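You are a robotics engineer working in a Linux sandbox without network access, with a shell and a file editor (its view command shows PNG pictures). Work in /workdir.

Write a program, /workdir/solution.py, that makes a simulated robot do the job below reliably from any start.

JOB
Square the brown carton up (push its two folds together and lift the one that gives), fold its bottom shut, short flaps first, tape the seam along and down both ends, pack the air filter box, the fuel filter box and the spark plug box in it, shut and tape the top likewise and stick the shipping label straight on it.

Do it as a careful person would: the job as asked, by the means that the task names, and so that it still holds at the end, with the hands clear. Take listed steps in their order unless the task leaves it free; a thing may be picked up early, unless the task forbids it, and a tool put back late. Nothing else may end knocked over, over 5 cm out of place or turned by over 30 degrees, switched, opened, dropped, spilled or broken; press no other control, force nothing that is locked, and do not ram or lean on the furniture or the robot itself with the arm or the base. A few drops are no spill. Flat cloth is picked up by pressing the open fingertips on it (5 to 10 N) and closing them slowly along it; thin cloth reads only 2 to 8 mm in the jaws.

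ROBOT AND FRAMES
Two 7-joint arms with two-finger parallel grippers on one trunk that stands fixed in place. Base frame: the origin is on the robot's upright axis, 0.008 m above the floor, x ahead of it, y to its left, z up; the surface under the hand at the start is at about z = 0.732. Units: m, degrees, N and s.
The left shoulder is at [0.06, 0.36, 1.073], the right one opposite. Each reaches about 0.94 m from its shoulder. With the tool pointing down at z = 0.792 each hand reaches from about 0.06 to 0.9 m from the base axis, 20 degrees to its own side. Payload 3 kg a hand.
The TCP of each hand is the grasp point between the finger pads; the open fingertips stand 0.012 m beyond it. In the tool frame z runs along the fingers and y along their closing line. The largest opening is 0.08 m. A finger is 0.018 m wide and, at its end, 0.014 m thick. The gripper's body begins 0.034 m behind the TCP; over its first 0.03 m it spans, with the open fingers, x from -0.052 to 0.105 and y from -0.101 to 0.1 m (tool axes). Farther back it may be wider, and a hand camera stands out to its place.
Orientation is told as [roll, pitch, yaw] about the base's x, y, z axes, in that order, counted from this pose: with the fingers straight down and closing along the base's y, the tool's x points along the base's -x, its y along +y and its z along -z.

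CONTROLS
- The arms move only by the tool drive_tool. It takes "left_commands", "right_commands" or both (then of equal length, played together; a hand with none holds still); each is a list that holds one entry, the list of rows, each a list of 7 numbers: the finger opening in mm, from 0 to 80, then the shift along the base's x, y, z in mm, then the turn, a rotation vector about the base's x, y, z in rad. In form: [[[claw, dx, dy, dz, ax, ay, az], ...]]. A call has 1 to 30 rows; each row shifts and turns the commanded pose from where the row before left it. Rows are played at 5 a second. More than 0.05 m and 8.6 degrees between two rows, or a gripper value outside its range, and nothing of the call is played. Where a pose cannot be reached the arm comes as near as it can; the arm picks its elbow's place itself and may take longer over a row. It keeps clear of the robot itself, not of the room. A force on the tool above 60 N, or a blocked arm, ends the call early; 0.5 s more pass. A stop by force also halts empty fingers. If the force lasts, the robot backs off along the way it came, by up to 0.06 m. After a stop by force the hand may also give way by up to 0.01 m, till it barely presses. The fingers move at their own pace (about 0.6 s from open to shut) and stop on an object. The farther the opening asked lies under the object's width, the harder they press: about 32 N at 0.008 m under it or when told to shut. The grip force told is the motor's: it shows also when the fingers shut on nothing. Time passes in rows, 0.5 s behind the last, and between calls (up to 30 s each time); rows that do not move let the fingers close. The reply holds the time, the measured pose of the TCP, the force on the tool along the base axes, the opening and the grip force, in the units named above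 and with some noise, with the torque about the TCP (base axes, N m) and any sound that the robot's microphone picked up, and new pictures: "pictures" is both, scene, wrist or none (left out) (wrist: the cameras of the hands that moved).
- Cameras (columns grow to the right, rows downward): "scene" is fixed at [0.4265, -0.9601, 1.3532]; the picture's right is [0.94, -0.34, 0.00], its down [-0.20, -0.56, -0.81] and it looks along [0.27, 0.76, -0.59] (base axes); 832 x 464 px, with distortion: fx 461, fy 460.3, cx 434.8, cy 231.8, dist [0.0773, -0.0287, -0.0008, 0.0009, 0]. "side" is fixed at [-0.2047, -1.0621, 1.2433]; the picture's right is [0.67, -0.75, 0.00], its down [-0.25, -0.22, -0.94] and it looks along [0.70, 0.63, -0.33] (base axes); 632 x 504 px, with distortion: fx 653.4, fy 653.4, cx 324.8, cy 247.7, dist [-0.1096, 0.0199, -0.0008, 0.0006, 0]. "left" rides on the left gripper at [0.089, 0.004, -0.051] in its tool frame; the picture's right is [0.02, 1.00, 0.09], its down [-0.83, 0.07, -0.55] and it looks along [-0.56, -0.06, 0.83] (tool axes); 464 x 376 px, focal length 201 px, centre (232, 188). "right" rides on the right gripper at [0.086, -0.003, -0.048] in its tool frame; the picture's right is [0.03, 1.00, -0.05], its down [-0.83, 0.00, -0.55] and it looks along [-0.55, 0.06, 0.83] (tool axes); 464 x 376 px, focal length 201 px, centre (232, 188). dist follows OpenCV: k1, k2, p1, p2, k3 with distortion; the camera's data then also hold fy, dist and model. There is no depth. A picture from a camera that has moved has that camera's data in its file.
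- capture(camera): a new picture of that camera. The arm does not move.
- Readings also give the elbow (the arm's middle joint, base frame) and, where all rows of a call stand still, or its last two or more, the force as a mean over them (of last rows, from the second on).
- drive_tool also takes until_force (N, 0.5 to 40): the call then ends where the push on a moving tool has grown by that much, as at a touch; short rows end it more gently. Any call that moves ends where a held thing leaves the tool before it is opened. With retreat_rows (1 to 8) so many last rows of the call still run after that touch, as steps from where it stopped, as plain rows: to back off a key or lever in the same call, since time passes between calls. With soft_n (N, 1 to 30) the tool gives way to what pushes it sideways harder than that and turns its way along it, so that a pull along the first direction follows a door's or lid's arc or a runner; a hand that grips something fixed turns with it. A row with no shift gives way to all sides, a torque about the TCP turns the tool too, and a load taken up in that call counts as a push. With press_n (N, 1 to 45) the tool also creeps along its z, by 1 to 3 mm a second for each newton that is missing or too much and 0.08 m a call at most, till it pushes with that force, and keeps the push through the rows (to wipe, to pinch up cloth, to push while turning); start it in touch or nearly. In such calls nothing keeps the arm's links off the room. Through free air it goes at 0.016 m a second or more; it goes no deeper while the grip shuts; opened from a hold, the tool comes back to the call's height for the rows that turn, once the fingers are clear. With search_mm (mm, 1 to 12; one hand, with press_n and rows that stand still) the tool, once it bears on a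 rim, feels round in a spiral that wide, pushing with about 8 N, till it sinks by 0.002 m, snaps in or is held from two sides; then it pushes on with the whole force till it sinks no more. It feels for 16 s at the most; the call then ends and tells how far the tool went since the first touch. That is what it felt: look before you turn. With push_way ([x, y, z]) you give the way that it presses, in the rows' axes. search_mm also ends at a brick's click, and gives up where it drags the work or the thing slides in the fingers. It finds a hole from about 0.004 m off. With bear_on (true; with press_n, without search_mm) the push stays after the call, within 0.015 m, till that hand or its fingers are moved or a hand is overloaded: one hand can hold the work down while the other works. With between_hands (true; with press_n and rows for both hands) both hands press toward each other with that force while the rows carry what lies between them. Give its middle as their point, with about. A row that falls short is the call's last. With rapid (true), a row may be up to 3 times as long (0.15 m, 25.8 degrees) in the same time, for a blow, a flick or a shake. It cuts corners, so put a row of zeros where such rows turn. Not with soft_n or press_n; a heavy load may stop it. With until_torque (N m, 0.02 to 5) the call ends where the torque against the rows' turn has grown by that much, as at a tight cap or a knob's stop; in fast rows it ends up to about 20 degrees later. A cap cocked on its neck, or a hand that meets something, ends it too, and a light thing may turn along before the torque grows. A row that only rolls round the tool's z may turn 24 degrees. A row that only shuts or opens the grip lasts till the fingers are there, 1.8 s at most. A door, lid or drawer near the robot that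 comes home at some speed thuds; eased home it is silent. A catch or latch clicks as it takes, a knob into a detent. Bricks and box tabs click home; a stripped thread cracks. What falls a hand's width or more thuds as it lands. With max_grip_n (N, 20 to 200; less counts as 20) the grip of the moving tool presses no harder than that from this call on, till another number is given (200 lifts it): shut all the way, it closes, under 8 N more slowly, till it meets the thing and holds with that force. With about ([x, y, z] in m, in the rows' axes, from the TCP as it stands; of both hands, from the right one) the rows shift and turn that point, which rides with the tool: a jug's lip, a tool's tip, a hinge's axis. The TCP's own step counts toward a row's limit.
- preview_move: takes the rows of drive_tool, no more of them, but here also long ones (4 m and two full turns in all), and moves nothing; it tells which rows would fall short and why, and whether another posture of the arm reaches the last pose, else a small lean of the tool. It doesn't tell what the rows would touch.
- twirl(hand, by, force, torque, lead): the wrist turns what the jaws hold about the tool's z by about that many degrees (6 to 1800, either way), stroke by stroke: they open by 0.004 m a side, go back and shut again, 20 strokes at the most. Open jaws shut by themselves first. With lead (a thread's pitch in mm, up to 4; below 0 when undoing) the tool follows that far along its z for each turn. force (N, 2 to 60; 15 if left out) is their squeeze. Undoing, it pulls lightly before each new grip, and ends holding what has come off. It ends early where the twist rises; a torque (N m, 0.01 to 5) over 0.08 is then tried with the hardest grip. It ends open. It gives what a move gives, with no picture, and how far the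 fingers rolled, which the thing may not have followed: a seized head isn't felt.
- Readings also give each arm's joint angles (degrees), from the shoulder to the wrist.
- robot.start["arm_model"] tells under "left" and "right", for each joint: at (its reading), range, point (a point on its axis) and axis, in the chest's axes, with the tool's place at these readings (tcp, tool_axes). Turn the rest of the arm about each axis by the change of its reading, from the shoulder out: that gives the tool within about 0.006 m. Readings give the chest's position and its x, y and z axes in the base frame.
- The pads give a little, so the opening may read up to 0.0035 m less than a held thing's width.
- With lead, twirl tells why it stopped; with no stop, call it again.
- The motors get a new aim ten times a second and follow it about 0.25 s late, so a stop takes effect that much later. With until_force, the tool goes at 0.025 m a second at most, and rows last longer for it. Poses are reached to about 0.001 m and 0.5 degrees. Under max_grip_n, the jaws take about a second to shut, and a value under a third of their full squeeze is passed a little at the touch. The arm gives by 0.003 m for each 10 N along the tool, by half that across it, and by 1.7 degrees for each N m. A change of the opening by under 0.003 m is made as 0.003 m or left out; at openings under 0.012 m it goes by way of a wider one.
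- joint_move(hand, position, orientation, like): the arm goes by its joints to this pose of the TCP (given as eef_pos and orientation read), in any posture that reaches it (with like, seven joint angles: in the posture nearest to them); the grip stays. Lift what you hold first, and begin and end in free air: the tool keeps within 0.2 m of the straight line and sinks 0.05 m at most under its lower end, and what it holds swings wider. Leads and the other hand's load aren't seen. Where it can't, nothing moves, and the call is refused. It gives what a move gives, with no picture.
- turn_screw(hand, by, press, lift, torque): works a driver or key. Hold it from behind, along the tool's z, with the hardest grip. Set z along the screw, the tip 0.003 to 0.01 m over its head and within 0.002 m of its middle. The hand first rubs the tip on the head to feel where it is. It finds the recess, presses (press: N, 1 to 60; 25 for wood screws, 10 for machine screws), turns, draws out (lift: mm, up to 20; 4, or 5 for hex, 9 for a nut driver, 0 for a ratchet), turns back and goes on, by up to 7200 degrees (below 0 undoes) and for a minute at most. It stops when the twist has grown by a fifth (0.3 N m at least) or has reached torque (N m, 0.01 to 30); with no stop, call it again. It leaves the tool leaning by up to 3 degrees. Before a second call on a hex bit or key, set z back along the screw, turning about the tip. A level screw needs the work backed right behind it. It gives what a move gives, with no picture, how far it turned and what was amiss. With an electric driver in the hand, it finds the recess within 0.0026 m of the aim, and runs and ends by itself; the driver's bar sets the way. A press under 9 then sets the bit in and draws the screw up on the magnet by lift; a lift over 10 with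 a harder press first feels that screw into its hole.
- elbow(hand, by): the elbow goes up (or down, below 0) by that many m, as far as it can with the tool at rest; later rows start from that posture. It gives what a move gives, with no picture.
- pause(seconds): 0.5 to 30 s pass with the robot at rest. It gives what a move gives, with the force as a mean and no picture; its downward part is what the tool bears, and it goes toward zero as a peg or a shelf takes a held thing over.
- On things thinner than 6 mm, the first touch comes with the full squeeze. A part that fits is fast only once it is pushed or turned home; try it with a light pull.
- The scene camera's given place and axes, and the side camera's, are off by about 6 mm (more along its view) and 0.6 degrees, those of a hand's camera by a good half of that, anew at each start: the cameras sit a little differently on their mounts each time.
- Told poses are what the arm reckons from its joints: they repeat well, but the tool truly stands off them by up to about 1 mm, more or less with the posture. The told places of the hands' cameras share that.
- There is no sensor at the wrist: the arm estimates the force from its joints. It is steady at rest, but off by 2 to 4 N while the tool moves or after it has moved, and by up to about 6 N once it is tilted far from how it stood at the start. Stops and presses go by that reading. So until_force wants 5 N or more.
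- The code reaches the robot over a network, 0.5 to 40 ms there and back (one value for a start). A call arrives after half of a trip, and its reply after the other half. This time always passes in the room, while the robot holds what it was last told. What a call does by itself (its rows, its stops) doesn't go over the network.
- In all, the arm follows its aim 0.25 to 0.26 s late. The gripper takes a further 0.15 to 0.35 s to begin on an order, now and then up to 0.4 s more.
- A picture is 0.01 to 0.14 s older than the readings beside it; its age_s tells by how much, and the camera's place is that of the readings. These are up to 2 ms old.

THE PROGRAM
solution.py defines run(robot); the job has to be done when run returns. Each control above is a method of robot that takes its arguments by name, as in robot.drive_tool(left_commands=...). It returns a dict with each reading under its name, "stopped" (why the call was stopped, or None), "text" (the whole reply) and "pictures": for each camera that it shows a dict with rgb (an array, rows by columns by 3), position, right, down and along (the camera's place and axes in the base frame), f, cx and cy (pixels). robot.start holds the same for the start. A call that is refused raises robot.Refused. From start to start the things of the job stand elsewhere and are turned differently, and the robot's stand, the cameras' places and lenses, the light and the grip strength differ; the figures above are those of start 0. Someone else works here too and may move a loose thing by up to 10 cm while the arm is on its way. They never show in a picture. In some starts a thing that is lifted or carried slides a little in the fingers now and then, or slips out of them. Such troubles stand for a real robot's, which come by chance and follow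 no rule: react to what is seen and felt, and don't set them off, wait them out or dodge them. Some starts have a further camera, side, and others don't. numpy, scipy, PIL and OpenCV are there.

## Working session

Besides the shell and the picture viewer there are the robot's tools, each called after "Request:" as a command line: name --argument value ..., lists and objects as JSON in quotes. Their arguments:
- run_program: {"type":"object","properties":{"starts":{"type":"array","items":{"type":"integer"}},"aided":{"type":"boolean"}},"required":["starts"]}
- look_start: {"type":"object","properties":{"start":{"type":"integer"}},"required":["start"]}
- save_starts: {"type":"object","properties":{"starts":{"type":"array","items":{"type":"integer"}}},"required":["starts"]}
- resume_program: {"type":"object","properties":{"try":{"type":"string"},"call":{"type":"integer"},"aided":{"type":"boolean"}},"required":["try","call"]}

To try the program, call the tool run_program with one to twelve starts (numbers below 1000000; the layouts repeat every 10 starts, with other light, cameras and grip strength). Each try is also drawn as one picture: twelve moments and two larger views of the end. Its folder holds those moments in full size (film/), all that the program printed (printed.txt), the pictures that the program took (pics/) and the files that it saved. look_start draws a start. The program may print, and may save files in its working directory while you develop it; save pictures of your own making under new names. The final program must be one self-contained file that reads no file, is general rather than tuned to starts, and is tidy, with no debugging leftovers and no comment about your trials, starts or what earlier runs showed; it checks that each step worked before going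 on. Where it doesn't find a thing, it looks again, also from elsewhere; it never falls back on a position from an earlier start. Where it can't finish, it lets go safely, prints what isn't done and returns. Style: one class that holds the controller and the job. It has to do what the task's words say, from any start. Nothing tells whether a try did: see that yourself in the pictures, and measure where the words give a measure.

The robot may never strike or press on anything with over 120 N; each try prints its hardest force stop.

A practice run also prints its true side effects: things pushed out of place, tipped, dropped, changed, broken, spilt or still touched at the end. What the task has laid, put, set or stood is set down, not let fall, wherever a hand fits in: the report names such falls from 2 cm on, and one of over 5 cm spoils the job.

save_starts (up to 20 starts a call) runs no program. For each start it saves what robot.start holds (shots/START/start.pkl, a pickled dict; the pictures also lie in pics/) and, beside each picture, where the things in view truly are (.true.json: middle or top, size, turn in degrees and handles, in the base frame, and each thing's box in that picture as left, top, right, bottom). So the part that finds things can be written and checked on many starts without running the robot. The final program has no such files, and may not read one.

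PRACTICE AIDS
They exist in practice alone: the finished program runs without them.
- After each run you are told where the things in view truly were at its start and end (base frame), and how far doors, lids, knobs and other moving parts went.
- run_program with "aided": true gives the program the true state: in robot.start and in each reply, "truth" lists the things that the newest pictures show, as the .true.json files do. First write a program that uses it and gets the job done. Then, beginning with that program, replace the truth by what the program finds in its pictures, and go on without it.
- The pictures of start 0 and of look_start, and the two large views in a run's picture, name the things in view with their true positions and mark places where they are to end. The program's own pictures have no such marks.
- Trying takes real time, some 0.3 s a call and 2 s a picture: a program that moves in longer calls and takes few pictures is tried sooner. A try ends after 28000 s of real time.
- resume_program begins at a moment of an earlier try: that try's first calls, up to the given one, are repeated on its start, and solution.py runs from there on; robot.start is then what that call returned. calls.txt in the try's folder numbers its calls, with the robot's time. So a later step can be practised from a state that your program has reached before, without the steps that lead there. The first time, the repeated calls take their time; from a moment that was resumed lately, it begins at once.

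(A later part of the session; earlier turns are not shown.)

```bash
cd /workdir && cat src/f_planning.py src/g_handling.py
```

```text
    # ------------------------------------------------------------ planning

    def burden(self, frame, paths, room, footing):
        """How hard some work is at a place, and the spheres that it sweeps there."""
        swept, strain = [placed_spheres(frame, room)], 0
        for hand, path in placed(frame, paths).items():
            joints, strains = easiest(hand, path, 40)
            strain = max(strain, min(strains.max(), 10 + np.isinf(strains).sum()))
            swept.append(arm_spheres(hand, joints[np.isfinite(strains)]).reshape(-1, 4))
        swept = np.vstack(swept)
        tight = max(0.03 - clearance(swept, self.obstacles('carton', *GOODS)), 0)
        overhang = max(0.005 - self.inset(corners(within(frame, footing))).min(), 0)
        return strain + (tight / 0.02) ** 2 + (overhang / 0.025) ** 2, swept

    def best_place_for(self, work, places, reluctance):
        """The place that suits some work best: the best of the given ones, and then of those next to it."""
        def cost(place):
            return self.burden(level_frame(*place, self.table), *work)[0] + reluctance(place)

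        best = min(places, key=cost)
        for steps in ((0.015, 0.025, 5), (0.007, 0.012, 2.5)):
            best = min((np.add(best, np.multiply(steps, way)) for way in itertools.product((0, -1, 1), repeat=3)), key=cost)
        return level_frame(*best, self.table)

    def choose_places(self):
        """Where the carton is squared up and where it is closed: within reach of both arms and clear of all that stays."""
        squaring, closing = squaring_work(), closing_work()
        now, flat = self.frames['carton'], filled(FLAT_CARTON, 0.006)
        fixed = self.obstacles('carton', *GOODS)
        room = min(clearance(placed_spheres(now, flat), fixed), 0.015)

        def slide(place):
            return np.vstack([placed_spheres(blend(now, level_frame(*place, self.table), share), flat) for share in (0.2, 0.5, 1)])

        def sliding(place):
            far = np.linalg.norm((np.array(place) - place_of(now)) / (0.5, 0.5, 60))
            return far + 0.3 * (far > 0.001) + (max(room - clearance(slide(place), fixed), 0) / 0.006) ** 2

        self.work_place = self.best_place_for(closing, itertools.product((0.62, 0.65, 0.68), np.arange(-0.25, 0.16, 0.05), (-20, -10)),
                                              lambda place: (place[1] + 0.08) ** 2 * 8 + ((place[2] + 14) / 25) ** 2)
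        places = itertools.product((0.64, 0.68, 0.72), np.arange(-0.2, 0.21, 0.05), (-105, -93, -81, -69))
        self.squaring_place = self.best_place_for(squaring, [place_of(now), *places], sliding)
        self.swept = np.vstack([self.burden(self.work_place, *closing)[1], self.burden(self.squaring_place, *squaring)[1],
                                slide(place_of(self.squaring_place))])
        self.swept = self.swept[self.swept[:, 2] - self.swept[:, 3] < self.table + 0.09]

    def grips(self, name):
        """The ways to take a thing, as (hand, waypoint in its frame, reluctance); those without reluctance suit its use."""
        if name == 'gun':
            height, slope, roll = GUN_STANCES[self.stances[name]]
            return [('right', within(gun_lying(height, slope), shifted(gun_grip(lean, tilt, way), -0.033 * bool(roll or lean == 30) * X)),
                     abs(lean - 8) / 100 + abs(tilt) / 40)
                    for lean, way in ((8, -1), (-12, -1), (30, -1), (25, 1)) for tilt in (0, -15, 15, -24, 24, -32, 32)]
        size = 2 * self.model(name, self.forms[name])[1][0][2]
        return [(hand, box_grip(size, way, lean), abs(lean - 27) / 200) for hand in HANDS for way in (1, -1) for lean in (27, 0, 45)]

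    def handiness(self, name, frame):
        """The cost of the easiest grip on a thing that lies at a place."""
        return self.grip_costs(self.grips(name), frame, self.obstacles(name)).min()

    def grip_costs(self, grips, frame, obstacles):
        """How hard each grip is for a thing that lies at a place."""
        costs = np.array([reluctance for *_, reluctance in grips], float)
        for hand, opening in {(hand, grip[2]) for hand, grip, _ in grips}:
            rows = np.flatnonzero([(grip[0], grip[1][2]) == (hand, opening) for grip in grips])
            joints, strain = easiest(hand, [shifted(within(frame, grips[i][1]), rise * Z) for rise in (0, 0.05) for i in rows], 60)
            costs[rows] += strain.reshape(2, -1).max(0)
            reached = np.flatnonzero(np.isfinite(costs[rows]))
            spheres = arm_spheres(hand, joints[reached], opening)
            descent = spheres + np.outer(np.linspace(0, 0.1, 4), [0, 0, 1, 0])[:, None, None]
            room = np.minimum(distances(descent, obstacles).min((0, 2)), (spheres[:, :-4, 2] - spheres[:, :-4, 3]).min(1) - self.table)
            costs[rows[reached]] += (np.maximum(0.01 - room, 0) / 0.01) ** 2 + IMPOSSIBLE * (room < -0.009)
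        return costs

    def release(self, name, hand, grip, frame):
        """How hard it is to set a thing down at a place, and the tool's pose there. What stands on an edge or end is tipped over."""
        body = np.vstack([corners(box) for box in self.model(name, self.forms[name])[2]]) - grip[0]
        tipping = {1: (-38,), 3: (38,)} if name == 'gun' else dict.fromkeys((1, 2), (-44, 44))
        tilts = tipping.get(self.stances[name], (0, -15, 15, -24, 24))
        grips = [(hand, shifted(settled(grip, tilt), -(grip[0][2] + (body @ turn(X, tilt)[2]).min()) * Z), abs(tilt) / 20) for tilt in tilts]
        costs = self.grip_costs(grips, frame, self.obstacles(name))
        return costs.min(), grips[costs.argmin()][1]

    def free_places(self, near, radius):
        """Places on the table that are free so far around, the nearest first."""
        places = GRID[::6, ::6].reshape(-1, 3) + self.table * Z
        places = places[(self.inset(places) > radius) & (places[:, 0] < 0.9)]
        return (place for place in places[np.argsort(np.linalg.norm(places - near, axis=1))]
                if clearance(np.r_[place, radius], self.obstacles()) > 0)

    def awkwardness(self, name, frame):
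        """How badly a place suits a thing that has to stay out of the way and be taken later."""
        boxes = [within(frame, box) for box in self.model(name, self.forms[name])[2]]
        inside = self.inset(np.vstack([corners(box) for box in boxes])).min()
        cost = (max(0.02 - min(clearance(self.swept, boxes), inside + 0.01), 0) / 0.012) ** 2
        if cost > 4:
            return cost
        later = [within(self.work_place, box) for box in standing_carton(LID, 90, (-55, 0, -55, 0))]
        proper = [grip for grip in self.grips(name) if not grip[2]]
        return cost + min(self.grip_costs(proper, frame, self.obstacles(name, 'carton') + later).min(), 4)

    def handy_place(self, name, presses):
        """A place near by where a thing can be gripped, and the best of presses(way) to slide it there."""
        now, own, others = self.frames[name], filled(self.model(name, self.forms[name])[2][0]), self.obstacles(name)

        def cost(slide):
            goal, usable = slide
            way = np.vstack([placed_spheres(blend(now, goal, share), own) for share in (0.4, 0.7, 1)])
            room = min(clearance(way, others), self.inset(way[:, :3]).min())
            return (min(max(self.handiness(name, blend(now, goal, share)) for share in (0.8, 1)), 30 * np.linalg.norm(goal[0][:2]))
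                    + 3 * apart(now, goal) + (max(0.02 - room, 0) / 0.012) ** 2
                    + sum(self.grip_costs(usable, frame, others) for frame in (now, goal)).min())

        slides = []
        for way in (turn(Z, yaw) @ X for yaw in range(0, 360, 15)):
            choices = presses(way)
            costs = self.grip_costs(choices, now, others)
            usable = [choices[i] for i in np.argsort(costs)[:16] if costs[i] < IMPOSSIBLE]
            slides += [(within(now, (far * way, np.eye(3))), usable) for far in (0.04, 0.07, 0.1, 0.14, 0.2) if usable]
        return min(slides, key=cost, default=(now, []))

    def place_clear_of(self, name):
        """A place near by for the standing carton that leaves a hand the most room at a thing."""
        now, body = self.frames['carton'], filled(block((LENGTH, WIDTH, 0.05)))
        own = np.vstack([filled(box) for box in self.boxes[name]])
        pinch = pinching_paths(self.middle, (-50, -50), 0, 0), body, block((LENGTH, WIDTH, 0))

        def cost(shift):
            outside = self.obstacles('carton', *[other for other in GOODS if self.in_carton(self.frames[other][0])])
            room = min(clearance(placed_spheres(shifted(now, share * shift), body), outside) for share in (0.3, 0.6, 1))
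            return (self.burden(shifted(now, shift), *pinch)[0] + (max(0.01 - room, 0) / 0.01) ** 2
                    - 20 * separation(placed_spheres(shifted(now, shift), body), own))

        return shifted(now, min((far * turn(Z, yaw) @ X for far in (0.06, 0.1, 0.14) for yaw in range(0, 360, 15)), key=cost))

    def parking_place(self, name):
        """A good place for a thing that it can be carried to from where it lies."""
        grips, others, now = self.grips(name), self.obstacles(name), self.frames[name]
        here = self.grip_costs(grips, now, others)
        usable = np.argsort(here)[:8]
        own = np.vstack([filled(box) for box in self.model(name, self.forms[name])[2]])
        best = np.inf, now
        for place in self.free_places(now[0], 0.0 if name == 'gun' else 0.04):
            far = 2 * np.linalg.norm(place - now[0])
            if far + here.min() > best[0]:
                break
            for yaw in np.arange(-90, 91, 30):
                frame = place, turn(Z, yaw) @ now[1]
                cost = far + abs(yaw) / 600 + (max(0.03 - clearance(placed_spheres(frame, own), others), 0) / 0.012) ** 2
                cost += self.awkwardness(name, frame) if cost < min(best[0], 4) else np.inf
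                if cost + here.min() < min(best[0], IMPOSSIBLE):
                    there = self.grip_costs([(grips[i][0], settled(grips[i][1]), 0) for i in usable], frame, others)
                    best = min(best, (cost + np.maximum(here[usable], there).min(), frame), key=lambda choice: choice[0])
        return best[1]

    # ------------------------------------------------------------ handling

    def touch(self, hand, way, force=6):
        """Moves on till the tool meets something, and returns where it stands then."""
        if not self.nudge(hand, way, step=0.003, until_force=force):
            raise RuntimeError(f'the {hand} hand felt nothing')
        self.nudge(hand, 0.001 * unit(way), hold=1)
        return self.pose(hand)[0]

    def grip_gently(self, hand, width):
        """Shuts the jaws on a light box a little farther each time, till they just hold it.

        They go by whole millimetres from where they stand; easing the order off at once keeps them from pressing on.
        """
        point, target = self.aimed[hand], 1.02 * width
        for _ in range(12):
            self.grip(hand, width + 6)
            target = 1000 * self.gap(hand) - np.ceil(1000 * self.gap(hand) - target + 0.3)
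            self.move({hand: [(point[0], point[1] @ turn(Y, 1.15), target), opened(point, target + 1.3)]}, hold=3)
            if self.squeeze(hand) > 2.2:
                return

    def reach_for(self, name, choose):
        """Sets the open fingers round a thing, by the grip that choose() gives for it as it lies. Returns the hand and the grip."""
        doubted, confirmed = None, False
        for _ in range(8):
            hand, grip = choose()
            planned, stance = within(self.frames[name], grip), self.stances[name]
            self.travel(hand, [opened(raised(hand, planned, planned[0][2] + 0.09), 80), planned])
            if not self.locate(name, [self.picture(hand)]) and not confirmed:
                self.find(name)
                confirmed = apart(within(self.frames[name], grip), planned) < 0.01
                continue
            goal = within(self.frames[name], grip)
            if apart(goal, planned) > 0.025 or stance != self.stances[name]:
                continue
            self.move({hand: [shifted(goal, 0.03 * Z)]})
            if self.move({hand: [goal]}, until_force=10):
                raise RuntimeError(f'the fingers met something over the {name}')
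            if doubted and apart(doubted, goal) < 0.005 or not self.has_moved(name, self.picture(hand)):
                return hand, grip
            doubted = goal
            self.nudge(hand, 0.05 * Z, slack=0.05)
        raise RuntimeError(f'the {name} does not stay where it is seen')

    def take(self, name, choose):
        """Grips a thing and lifts it. Returns the hand."""
        hand, grip = self.reach_for(name, choose)
        _, axes, half = self.model(name, self.forms[name])[1][0]
        width = 2000 * np.abs(axes[1]) @ half
        if name in GOODS:
            self.grip_gently(hand, width)
        else:
            self.grip(hand, 0)
        if self.squeeze(hand) < 1 or not 0.6 * width < 1000 * self.gap(hand) < width + 22:
            raise RuntimeError(f'the fingers missed the {name}')
        self.held[hand] = name, settled(grip)
        self.homes.setdefault(name, self.frames[name])
        self.nudge(hand, 0.025 * Z, step=0.01)
        return hand

    def best_grip(self, name, bias):
        """The easiest hand and grip for a thing; a bias adds to the cost of each way to take it."""
        grips = self.grips(name)
        costs = self.grip_costs(grips, self.frames[name], self.obstacles(name)) + [bias(*grip) for grip in grips]
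        if costs.min() > IMPOSSIBLE:
            raise RuntimeError(f'the {name} cannot be got at')
        return grips[costs.argmin()][:2]

    def put(self, hand, frame):
        """Sets what a hand holds down on the table."""
        name, grip = self.held[hand]
        goal = opened(within(frame, self.release(name, hand, grip, frame)[1]), self.aimed[hand][2])
        self.travel(hand, [shifted(goal, 0.03 * Z), goal])
        self.move({hand: [shifted(goal, -0.001 * Z)]}, step=0.004, until_force=8)
        self.leave(hand, frame)

    def leave(self, hand, frame):
        """Lets go of a thing that has been set down at a place, and looks where it has come to lie."""
        name, grip = self.held[hand]
        self.let_go(hand, 80 if self.stances[name] else grip[2])
        self.note(name, frame)
        away = shifted(self.aimed[hand], 0.015 * Z - 0.025 * self.aimed[hand][1][:, 2])
        self.move({hand: [away, opened(raised(hand, away, away[0][2] + 0.05), 80)]}, hold=1)
        self.find(name, [self.picture(hand)])

    def let_go(self, hand, opening):
        del self.held[hand]
        self.grip(hand, opening)

    def drag(self, name, goal, presses, force):
        """Slides a thing toward a place, unless it has been moved meanwhile: under the fingertips, or with no force before them."""
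        now = self.frames[name]
        costs = sum(self.grip_costs(presses, frame, self.obstacles(name)) for frame in (now, goal))
        if min(costs, default=np.inf) > IMPOSSIBLE:
            raise RuntimeError(f'the {name} cannot be got at')
        hand, press, _ = presses[costs.argmin()]
        self.find(name, [self.view_from(hand, within(now, press)[0] + 0.26 * Z, within(now, press)[0])])
        if apart(now, self.frames[name]) > 0.03:
            return False
        path = [within(blend(self.frames[name], goal, share), press) for share in np.linspace(0, 1 if force else 1 + 0.01 / apart(now, goal), 6)]
        self.travel(hand, [shifted(path[0], 0.025 * Z)] + path)
        depth = self.touch(hand, -0.04 * Z, min(force, 10))[2] - path[0][0][2] - force / STIFFNESS if force else 0
        self.move({hand: [shifted(point, depth * Z) for point in path]}, step=0.005, swing=2, until_force=force + 20)
        self.nudge(hand, 0.04 * Z, step=0.01)
        self.note(name, goal)
        self.find(name, [self.view_from(hand, path[-1][0] + 0.26 * Z, path[-1][0])])
        if apart(self.frames[name], goal) > 0.5 * apart(now, goal):
            self.clinging.add(name)
        return True

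    def draw_near(self, name):
        """Slides a thing to where it can be gripped. A box that clings more to the table than to the fingers is pushed."""
        box = self.model(name, self.forms[name])[2][0]
        if name == 'gun':
            self.drag(name, *self.handy_place(name, lambda way: gun_presses(self.stances[name])), 18)
        elif name in self.clinging:
            self.drag(name, *self.handy_place(name, lambda way: box_pushes(box, way)), 0)
        else:
            self.drag(name, *self.handy_place(name, lambda way: box_presses(box, way)), 5)

    def relocate(self, name, frame):
        def bias(hand, grip, _):
            return self.release(name, hand, grip, frame)[0]

        self.put(self.take(name, lambda: self.best_grip(name, bias)), frame)

    def flip_gun(self):
        """Turns the upturned gun over, at a place with room for that, in a loose grip that lets it swing."""
        now, work = self.frames['gun'], flipping_work()

        def reluctance(place):
            frame = level_frame(*place, self.table)
            room = clearance(self.burden(frame, *work)[1], self.obstacles('gun'))
            return apart(now, frame) + 0.3 * (apart(now, frame) > 0.001) + (max(0.03 - room, 0) / 0.015) ** 2

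        self.boxes['gun'] = []
        places = itertools.product((0.6, 0.7, 0.8), np.arange(-0.75, -0.2, 0.1), range(0, 360, 30))
        place = self.best_place_for(work, [place_of(now), *places], reluctance)
        self.note('gun', now)
        if apart(now, place) > 0.001:
            self.relocate('gun', place)
        path = flipping_path()
        self.take('gun', lambda: ('right', opened(path[0], 60)))
        self.move(placed(self.frames['gun'], {'right': path[1:]}), step=0.015, swing=5, max_grip_n=20, slack=0.04)
        self.stances['gun'] = 0
        self.leave('right', within(self.frames['gun'], ((path[0][0] + path[-1][0]) * X, turn(Z, 180))))

    def park(self, name, tolerance=0.8):
        """Sees to it that a thing lies flat, out of the way and handy."""
        for _ in range(6):
            now = self.frames[name]
            hard = self.handiness(name, now)
            if hard > 1.5 and self.middle and not self.in_carton(now[0]) and clearance(np.r_[now[0], 0.15], self.boxes['carton']) < 0:
                self.bring_carton(self.place_clear_of(name))
                hard = self.handiness(name, now)
            if hard > 3 if name == 'gun' else hard > tolerance and not self.in_carton(now[0]):
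                self.draw_near(name)
            elif name == 'gun' and self.stances[name] == UPSIDE_DOWN:
                self.flip_gun()
            else:
                awkward = self.awkwardness(name, now)
                better = self.parking_place(name) if awkward > tolerance or self.stances[name] else now
                if not self.stances[name] and self.awkwardness(name, better) > awkward - 0.4:
                    return
                self.relocate(name, better)

    def clear_away(self, name):
        self.find(name)
        self.park(name)

    def back_off(self):
        """Draws the hands back and up. A box or the gun is put back, or else lowered till it rests on something."""
        for hand in HANDS:
            with contextlib.suppress(RuntimeError):
                if self.squeeze(hand) > 1 and hand not in self.held:
                    self.grip(hand, min(1000 * self.gap(hand) + 20, 80))
                self.nudge(hand, 0.02 * Z - 0.04 * self.aimed[hand][1][:, 2], step=0.015)
        for hand in [hand for hand, (name, _) in self.held.items() if name != 'label']:
            with contextlib.suppress(RuntimeError):
                self.put(hand, self.frames[self.held[hand][0]])
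            if hand in self.held:
                with contextlib.suppress(RuntimeError):
                    self.nudge(hand, (self.table - self.aimed[hand][0][2]) * Z, until_force=7)
            if hand in self.held:
                self.let_go(hand, 70)

    def attempt(self, step, *arguments, tries=4):
        """Each step begins by looking, so one that fails is begun again."""
        for left in reversed(range(tries)):
            try:
                return step(*arguments)
            except RuntimeError as trouble:
                print(f'{step.__name__}: {trouble}')
                self.back_off()
                if not left:
                    raise RuntimeError(trouble) from None
```

```bash
cd /workdir && sed -n 1,260p src/h_job.py
```

```text
    # ------------------------------------------------------------ the job

    def survey(self):
        views = self.balance_colours(self.overview())
        self.find_all(views)
        spot = next(self.free_places(np.array([0.6, -0.1, self.table]), 0.045))
        hand = 'left' if spot[1] > 0 else 'right'
        probes = [(hand, (TIP * Z, turn(Z, yaw) @ TOOL_DOWN, 15), 0) for yaw in range(-90, 90, 30)]
        probe = probes[self.grip_costs(probes, (spot, np.eye(3)), self.obstacles()).argmin()][1]
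        self.travel(hand, [shifted(probe, spot + 0.03 * Z)])
        self.table = self.touch(hand, -0.06 * Z)[2] - TIP
        self.nudge(hand, 0.06 * Z)
        self.find('carton', views)
        self.calibrate_cameras()
        self.find_all(self.overview())

    def clear_work_area(self):
        for name in sorted(('gun', *GOODS), key=lambda name: self.handiness(name, self.frames[name])):
            if self.awkwardness(name, self.frames[name]) > 0.8:
                self.attempt(self.clear_away, name)

    def make_room(self):
        self.choose_places()
        self.clear_work_area()

    def slide_carton(self):
        """Draws or pushes the flat carton to where both arms reach its folds."""
        work = squaring_work()
        presses = [(hand, pressing(x * X + 3 * CARD * Z, 90, lean, 80), abs(x - WIDTH / 2) * 5 + lean / 100)
                   for hand in HANDS for x in (0.035, WIDTH / 2, 0.115) for lean in (0, 20)]
        for _ in range(7):
            now, goal, force = self.frames['carton'], self.squaring_place, 8
            if apart(now, goal) < 0.03 and self.burden(now, *work)[0] < self.burden(goal, *work)[0] + 0.4:
                return
            if 'carton' in self.clinging:
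                shift = (within(goal, FLAT_CARTON)[0] - within(now, FLAT_CARTON)[0]) @ now[1]
                most = shift * np.eye(3)[np.abs(shift).argmax()]
                goal, presses, force = shifted(goal, now[1] @ (most - shift)), box_pushes(FLAT_CARTON, unit(most), 80), 0
                if self.grip_costs(presses, now, self.obstacles('carton')).min() > 1.5:
                    self.swept = np.vstack([self.swept, np.r_[within(now, presses[0][1])[0], 0.08]])
                    self.clear_work_area()
            if not self.drag('carton', goal, presses, force):
                self.make_room()

    def square_up(self):
        self.find('carton')
        if self.forms['carton'][0] < 6 and apart(self.frames['carton'], self.squaring_place) > 0.03:
            self.make_room()
            self.slide_carton()
        angle = self.forms['carton'][0]
        paths = placed(self.frames['carton'], raising_paths(min(angle, 89)))
        outward = {hand: -SIDE[hand] * self.frames['carton'][1] @ X for hand in HANDS}
        self.travel_both({hand: [shifted(path[0], 0.008 * outward[hand] + 0.06 * Z)] + path for hand, path in paths.items()})
        self.move({hand: [shifted(path[0], 0.008 * outward[hand] + 0.008 * Z)] for hand, path in paths.items()})
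        for hand in HANDS if angle < 6 else ['left']:
            lowest = min((self.aimed[hand][1] @ [x, 0, TIP])[2] for x in (-TIP_HALF, TIP_HALF))
            error = self.touch(hand, -0.025 * Z)[2] + lowest - self.table
            paths[hand] = [shifted(point, error * Z) for point in paths[hand]]
            self.nudge(hand, 0.005 * Z)
        self.move({hand: path[:3] for hand, path in paths.items()}, step=0.003, hold=1)
        self.move({hand: path[2:] for hand, path in paths.items()}, step=0.014, hold=1)
        self.move({'left': [shifted(paths['left'][-1], out * outward['left'] + up * Z) for out, up in ((0.015, 0.015), (0.06, 0.16), (0.2, 0.24))]})
        beyond = [at_lifted_fold(a, 0, 0.006 * sin(a)) for a in (*range(95, 131, 5), 133)]
        self.move(placed(self.frames['carton'], {'right': beyond}), step=0.02)
        self.call('pause', seconds=30)
        self.move(placed(self.frames['carton'], {'right': [at_lifted_fold(a, 0, 0.004) for a in (*range(130, 94, -5), 92)]}), step=0.02, hold=1)
        self.nudge('right', 0.06 * Z, step=0.01)
        self.note('carton', self.frames['carton'], [88])
        self.find('carton')
        if abs(self.forms['carton'][0] - 90) > 7:
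            raise RuntimeError('the carton has not stayed square')

    def clamp_carton(self, axis, half, begin, rolls, height, goal, end):
        """Clamps the carton between the hands at a point, rolls them from one angle to another, and sets that point down in a goal frame."""
        frame = self.frames['carton']
        start = placed(frame, clamping_paths(axis, half, [(begin, rolls[0], gap) for gap in (0.03, 0.012, -0.008)]))
        turning = joined(*[placed(blend(frame, goal, share), clamping_paths(axis, half, [
            ((begin + (end - begin) * share) * LEVEL + height * Z, np.interp(share, (0, 1), rolls), -0.008)])) for share in np.linspace(0, 1, 21)])
        finish = placed(goal, clamping_paths(axis, half, [(end + 0.0005 * Z, rolls[1], gap) for gap in (-0.008, 0.012, 0.03)]))
        self.travel_both(joined(start, turning, finish))
        free = {hand: self.force(hand) for hand in HANDS}
        self.move(start, step=0.006, hold=2)
        if sum((free[hand] - self.force(hand)) @ frame[1] @ axis * SIDE[hand] for hand in HANDS) < 10:
            raise RuntimeError('the hands do not feel the carton between them')
        self.move(turning, step=0.014)
        self.move(finish, step=0.007)

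    def stand_on_flaps(self):
        """Stands the tube up with its bottom flaps on top."""
        if not self.middle:
            angle = self.forms['carton'][0]
            goal = within(self.work_place, (0 * X, turn(Z, -QUARTER_TURN)))
            self.clamp_carton(X, ON_END, WIDTH / 2 * cos(angle) * X + ON_SIDE * Z, (20, -70), 0.17, goal, ON_FLAPS * Z)
            self.middle = ON_FLAPS
            self.note('carton', goal, [angle, 0, 0, 0, 0])
        self.find('carton')

    def carry_carton(self, goal, angle):
        """Takes the carton by its long flaps to a place, and sets its walls to an angle on the way."""
        frame, (now, *flaps) = self.frames['carton'], self.forms['carton']
        skew = WIDTH / 2 * (cos(now) - cos(angle))

        def pinch(share, rise, opening):
            paths = pinching_paths(self.middle, flaps[::2], rise, opening)
            return placed(blend(frame, goal, share), {hand: [shifted(path[0], -SIDE[hand] * skew * share * X)] for hand, path in paths.items()})

        carrying = joined(*[pinch(share, 0.003, 0) for share in np.linspace(0, 1, 20)])
        self.travel_both(joined(pinch(0, 0.04, 40), carrying))
        if self.move(pinch(0, 0, 40), until_force=8):
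            raise RuntimeError('a finger came down on a flap')
        self.move(pinch(0, 0, 0), hold=2, max_grip_n=20)
        if min(map(self.gap, HANDS)) < 0.001:
            raise RuntimeError('the fingers missed a flap')
        self.move(carrying, hold=2)
        for rise, opening in ((0, 0), (0, 40), (0.04, 40)):
            self.move(pinch(1, rise, opening), hold=1)
        self.note('carton', goal, [angle, *flaps])
        self.find('carton')

    def shift_carton(self, goal):
        point = max(self.middle, 0.08) * Z
        self.clamp_carton(-Y, ON_SIDE, point, (0, 0), point[2] + 0.008, goal, point)
        self.note('carton', goal)
        self.find('carton')

    def bring_carton(self, goal):
        """Sees to it that the standing carton is at a place: by its long flaps while they are open, or else by its walls."""
        for _ in range(4):
            if apart(self.frames['carton'], goal) < 0.025:
                return
            if max(self.forms['carton'][1::2]) < 20:
                self.carry_carton(goal, self.forms['carton'][0])
            else:
                self.shift_carton(goal)

    def turn_lengthwise(self):
        """Turns the tube to its place and trues its corners."""
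        for _ in range(4):
            if apart(self.frames['carton'], self.work_place) > 0.012 or abs(self.forms['carton'][0] - 90) > 1.2:
                self.carry_carton(self.work_place, 90)

    def work_flaps(self, make_paths, *legs, dwell=0):
        """Takes both hands to the first stage of some work on two flaps and through its legs, resting before the last."""
        paths = [placed(self.frames['carton'], make_paths(self.middle, stages)) for stages in legs]
        self.travel_both(joined(*paths))
        for leg in paths[:-1]:
            if self.move(leg, until_force=24):
                raise RuntimeError('a flap does not give')
        self.call('pause', seconds=dwell)
        self.move(paths[-1], step=0.012, slack=0.03)

    def spread_long_flaps(self):
        """Bends the long flaps outward, so that the hands get in between them."""
        self.bring_carton(self.work_place)
        angle, *flaps = self.forms['carton']
        if max(flaps[::2]) > -35:
            inside = -0.014 - FLAP * sin(max(*flaps[::2], 0))
            self.work_flaps(long_flap_paths, [(inside, 0.095, 20), (inside, 0.05, 20)] + [pulling_out(a) for a in range(0, 91, 10)],
                            [pulling_out(a) for a in range(80, 29, -10)] + [(0.03, 0.13, 20)], dwell=20)
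            self.note('carton', self.frames['carton'], [angle, -50, flaps[1], -50, flaps[3]])
            self.find('carton')
            if max(self.forms['carton'][1::2]) > -35:
                raise RuntimeError('a long flap has not stayed out')

    def fold_short_flaps(self):
        """Bends the short flaps far enough in for them to spring back to level."""
        self.spread_long_flaps()
        angle, *flaps = self.forms['carton']
        first = min(*flaps[1::2], 60)
        fold = [(a, np.interp(a, (0, 90), (0.05, 0.03)), 0) for a in np.linspace(first, 155, 17)]
        self.work_flaps(short_flap_paths, [(first, 0.1, 0.01), (first, 0.05, 0.01)] + fold,
                        [(a, 0.03, 0) for a in range(145, 69, -10)] + [(20, 0.1, 0)], dwell=30)
        self.note('carton', self.frames['carton'], [angle, flaps[0], 90, flaps[2], 90])
        self.find('carton')
        if min(self.forms['carton'][2::2]) < 78:
            raise RuntimeError('a short flap has not stayed down')

    def fold_long_flaps(self):
        self.bring_carton(self.work_place)
        angle, *flaps = self.forms['carton']
        fold = [pushing_in(a) for a in np.linspace(min(flaps[::2]) - 12, 98, 16)]
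        self.work_flaps(long_flap_paths, [(fold[0][0] + 0.03, 0.09, 45), (fold[0][0] + 0.02, *fold[0][1:])] + fold,
                        [pushing_in(a) for a in range(90, 29, -10)] + [(0.05, 0.12, 30)], dwell=25)
        self.note('carton', self.frames['carton'], [angle, 50, 90, 50, 90])
        self.find('carton')
        if min(self.forms['carton'][1::2]) < 38:
            raise RuntimeError('a long flap has not stayed in')

    def view_carton(self, hand, eye, target, body=None):
        """A view whose places are told from the middle of the lid."""
        origin, axes = shifted(self.frames['carton'], (self.middle + LID) * Z)
        return self.view_from(hand, origin + axes @ eye, origin + axes @ target, None if body is None else axes @ body)

    def gun_path(self, *stages):
        grip = opened(self.held['right'][1], 0)
        return placed(self.frames['carton'], {'right': [within(gun_at(self.middle, *stage), grip) for stage in stages]})

    def lid_path(self, *stages):
        return placed(self.frames['carton'], {'left': [on_lid(self.middle, *stage) for stage in stages]})

    def fetch_gun(self):
        self.clear_away('gun')
        self.bring_carton(self.work_place)
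        self.gun_rest = self.frames['gun']
        self.take('gun', lambda: self.best_grip('gun', lambda hand, grip, reluctance: np.inf if reluctance else 0))
        self.travel('right', self.gun_path((0.15, 0.075, 90), (0.15, -0.05, 96), (-0.05, 0, 40), (-0.122, -0.045, 40))['right'])
        self.find('carton', [self.view_carton('left', eye, -0.06 * Z) for eye in ((-0.12, 0.2, 0.16), (-0.24, 0.02, 0.15))])
        if apart(self.frames['carton'], self.work_place) > 0.035:
            raise RuntimeError('the carton has been moved')
        self.check_gun_grip(self.view_carton('left', (-0.1, 0.01, 0.2), (0.15, 0, 0.11), Z))

    def press_roller(self, stage, axis, give):
        """Presses the roller on, along x (axis 0) or down (1), till the arm or the grip gives and the tape is heard. Returns where it bears."""
        stage, lid, gap = list(stage), shifted(self.frames['carton'], (self.middle + LID) * Z), self.gap('right')
        for left in reversed(range(7)):
            stage[axis] += give
            self.move(self.gun_path(stage), step=0.004, hold=1)
            gun = within(inverse(lid), within(self.pose('right'), inverse(self.held['right'][1])))
            reached = (gun[0] + gun[1] @ GUN_ROLLER)[2 * axis]
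            if 'rip' in self.heard or not left:
                if self.gap('right') > gap + 0.0008:
                    return stage[axis] - give
                if (stage[axis] - reached) / give > 0.55:
                    return reached
            stage[axis] = reached
        raise RuntimeError('the roller has not met the carton')

    def lay_tape(self):
        """Draws tape up the far end, along the seam and down the near end, while the left hand holds the flaps down."""
        self.travel('left', self.lid_path((-0.08, 0, 0.05))['left'])
        self.move(self.lid_path((-0.08, 0, -0.0127)), step=0.008, hold=1)
        self.note('carton', self.frames['carton'], [self.forms['carton'][0], 90, 90, 90, 90])
        self.confirm_carton()
        self.move(self.gun_path((0.152, 0.025, 96), (0.147, -TAPE_END, 96)))
        self.heard = ''
        far = self.press_roller((ON_END + ROLLER_RADIUS, -TAPE_END, 96), 0, -0.009)
        self.move(self.gun_path(*[(far + x, rise, 96) for x, rise in (
            (-0.01, -TAPE_END), (-0.01, -0.003), (-0.007, 0.006), (-0.01, 0.013), (-0.019, 0.014))]), step=0.005)
        if 'rip' not in self.heard:
            raise RuntimeError('the tape has not taken hold')
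        top = self.press_roller((far - 0.024, ROLLER_RADIUS, 96), 1, -0.004)
        self.move(self.gun_path((far - 0.026, top - 0.004, 96), (0.017, top - 0.004, 96)), step=0.005)
        self.move(self.lid_path((-0.08, 0, 0.04), (-0.08, 0.2, 0.05)), step=0.015)
        self.move(self.gun_path(*np.linspace((0.017, top - 0.004, 96), (-0.053, top - 0.007, 40), 25)))
        self.travel('left', self.lid_path((0.04, 0.17, 0.055, 26))['left'])
        self.move(self.lid_path((0.04, 0.05, 0.025, 26)))
        self.move(self.lid_path((0.04, 0.05, -0.011, 26)), step=0.005, hold=1)
        near = far - 2 * (ON_END + ROLLER_RADIUS)
        self.move(self.gun_path(*[(near + x, top + rise, 40) for x, rise in (
            (0.01, -0.007), (0, -0.004), (-0.009, -0.008), (-0.009, -0.018))]), step=0.004)
        self.heard = ''
        wall = self.press_roller((near, -0.011, 40), 0, 0.008)
        self.move(self.gun_path((wall + 0.008, -0.012, 40), (wall + 0.008, 0.002 - TAPE_END, 40)), step=0.004)
        for slope in range(48, 73, 6):
            if not self.heard.endswith('snap'):
                self.move(self.gun_path((wall, -TAPE_END, slope)), swing=2, hold=2)
        self.move(self.gun_path((near - 0.034, -0.045, 60)), step=0.005)
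        self.move(self.lid_path((0.04, 0.05, 0.04, 26), (0, 0.25, 0.06, 26)), step=0.02)
```

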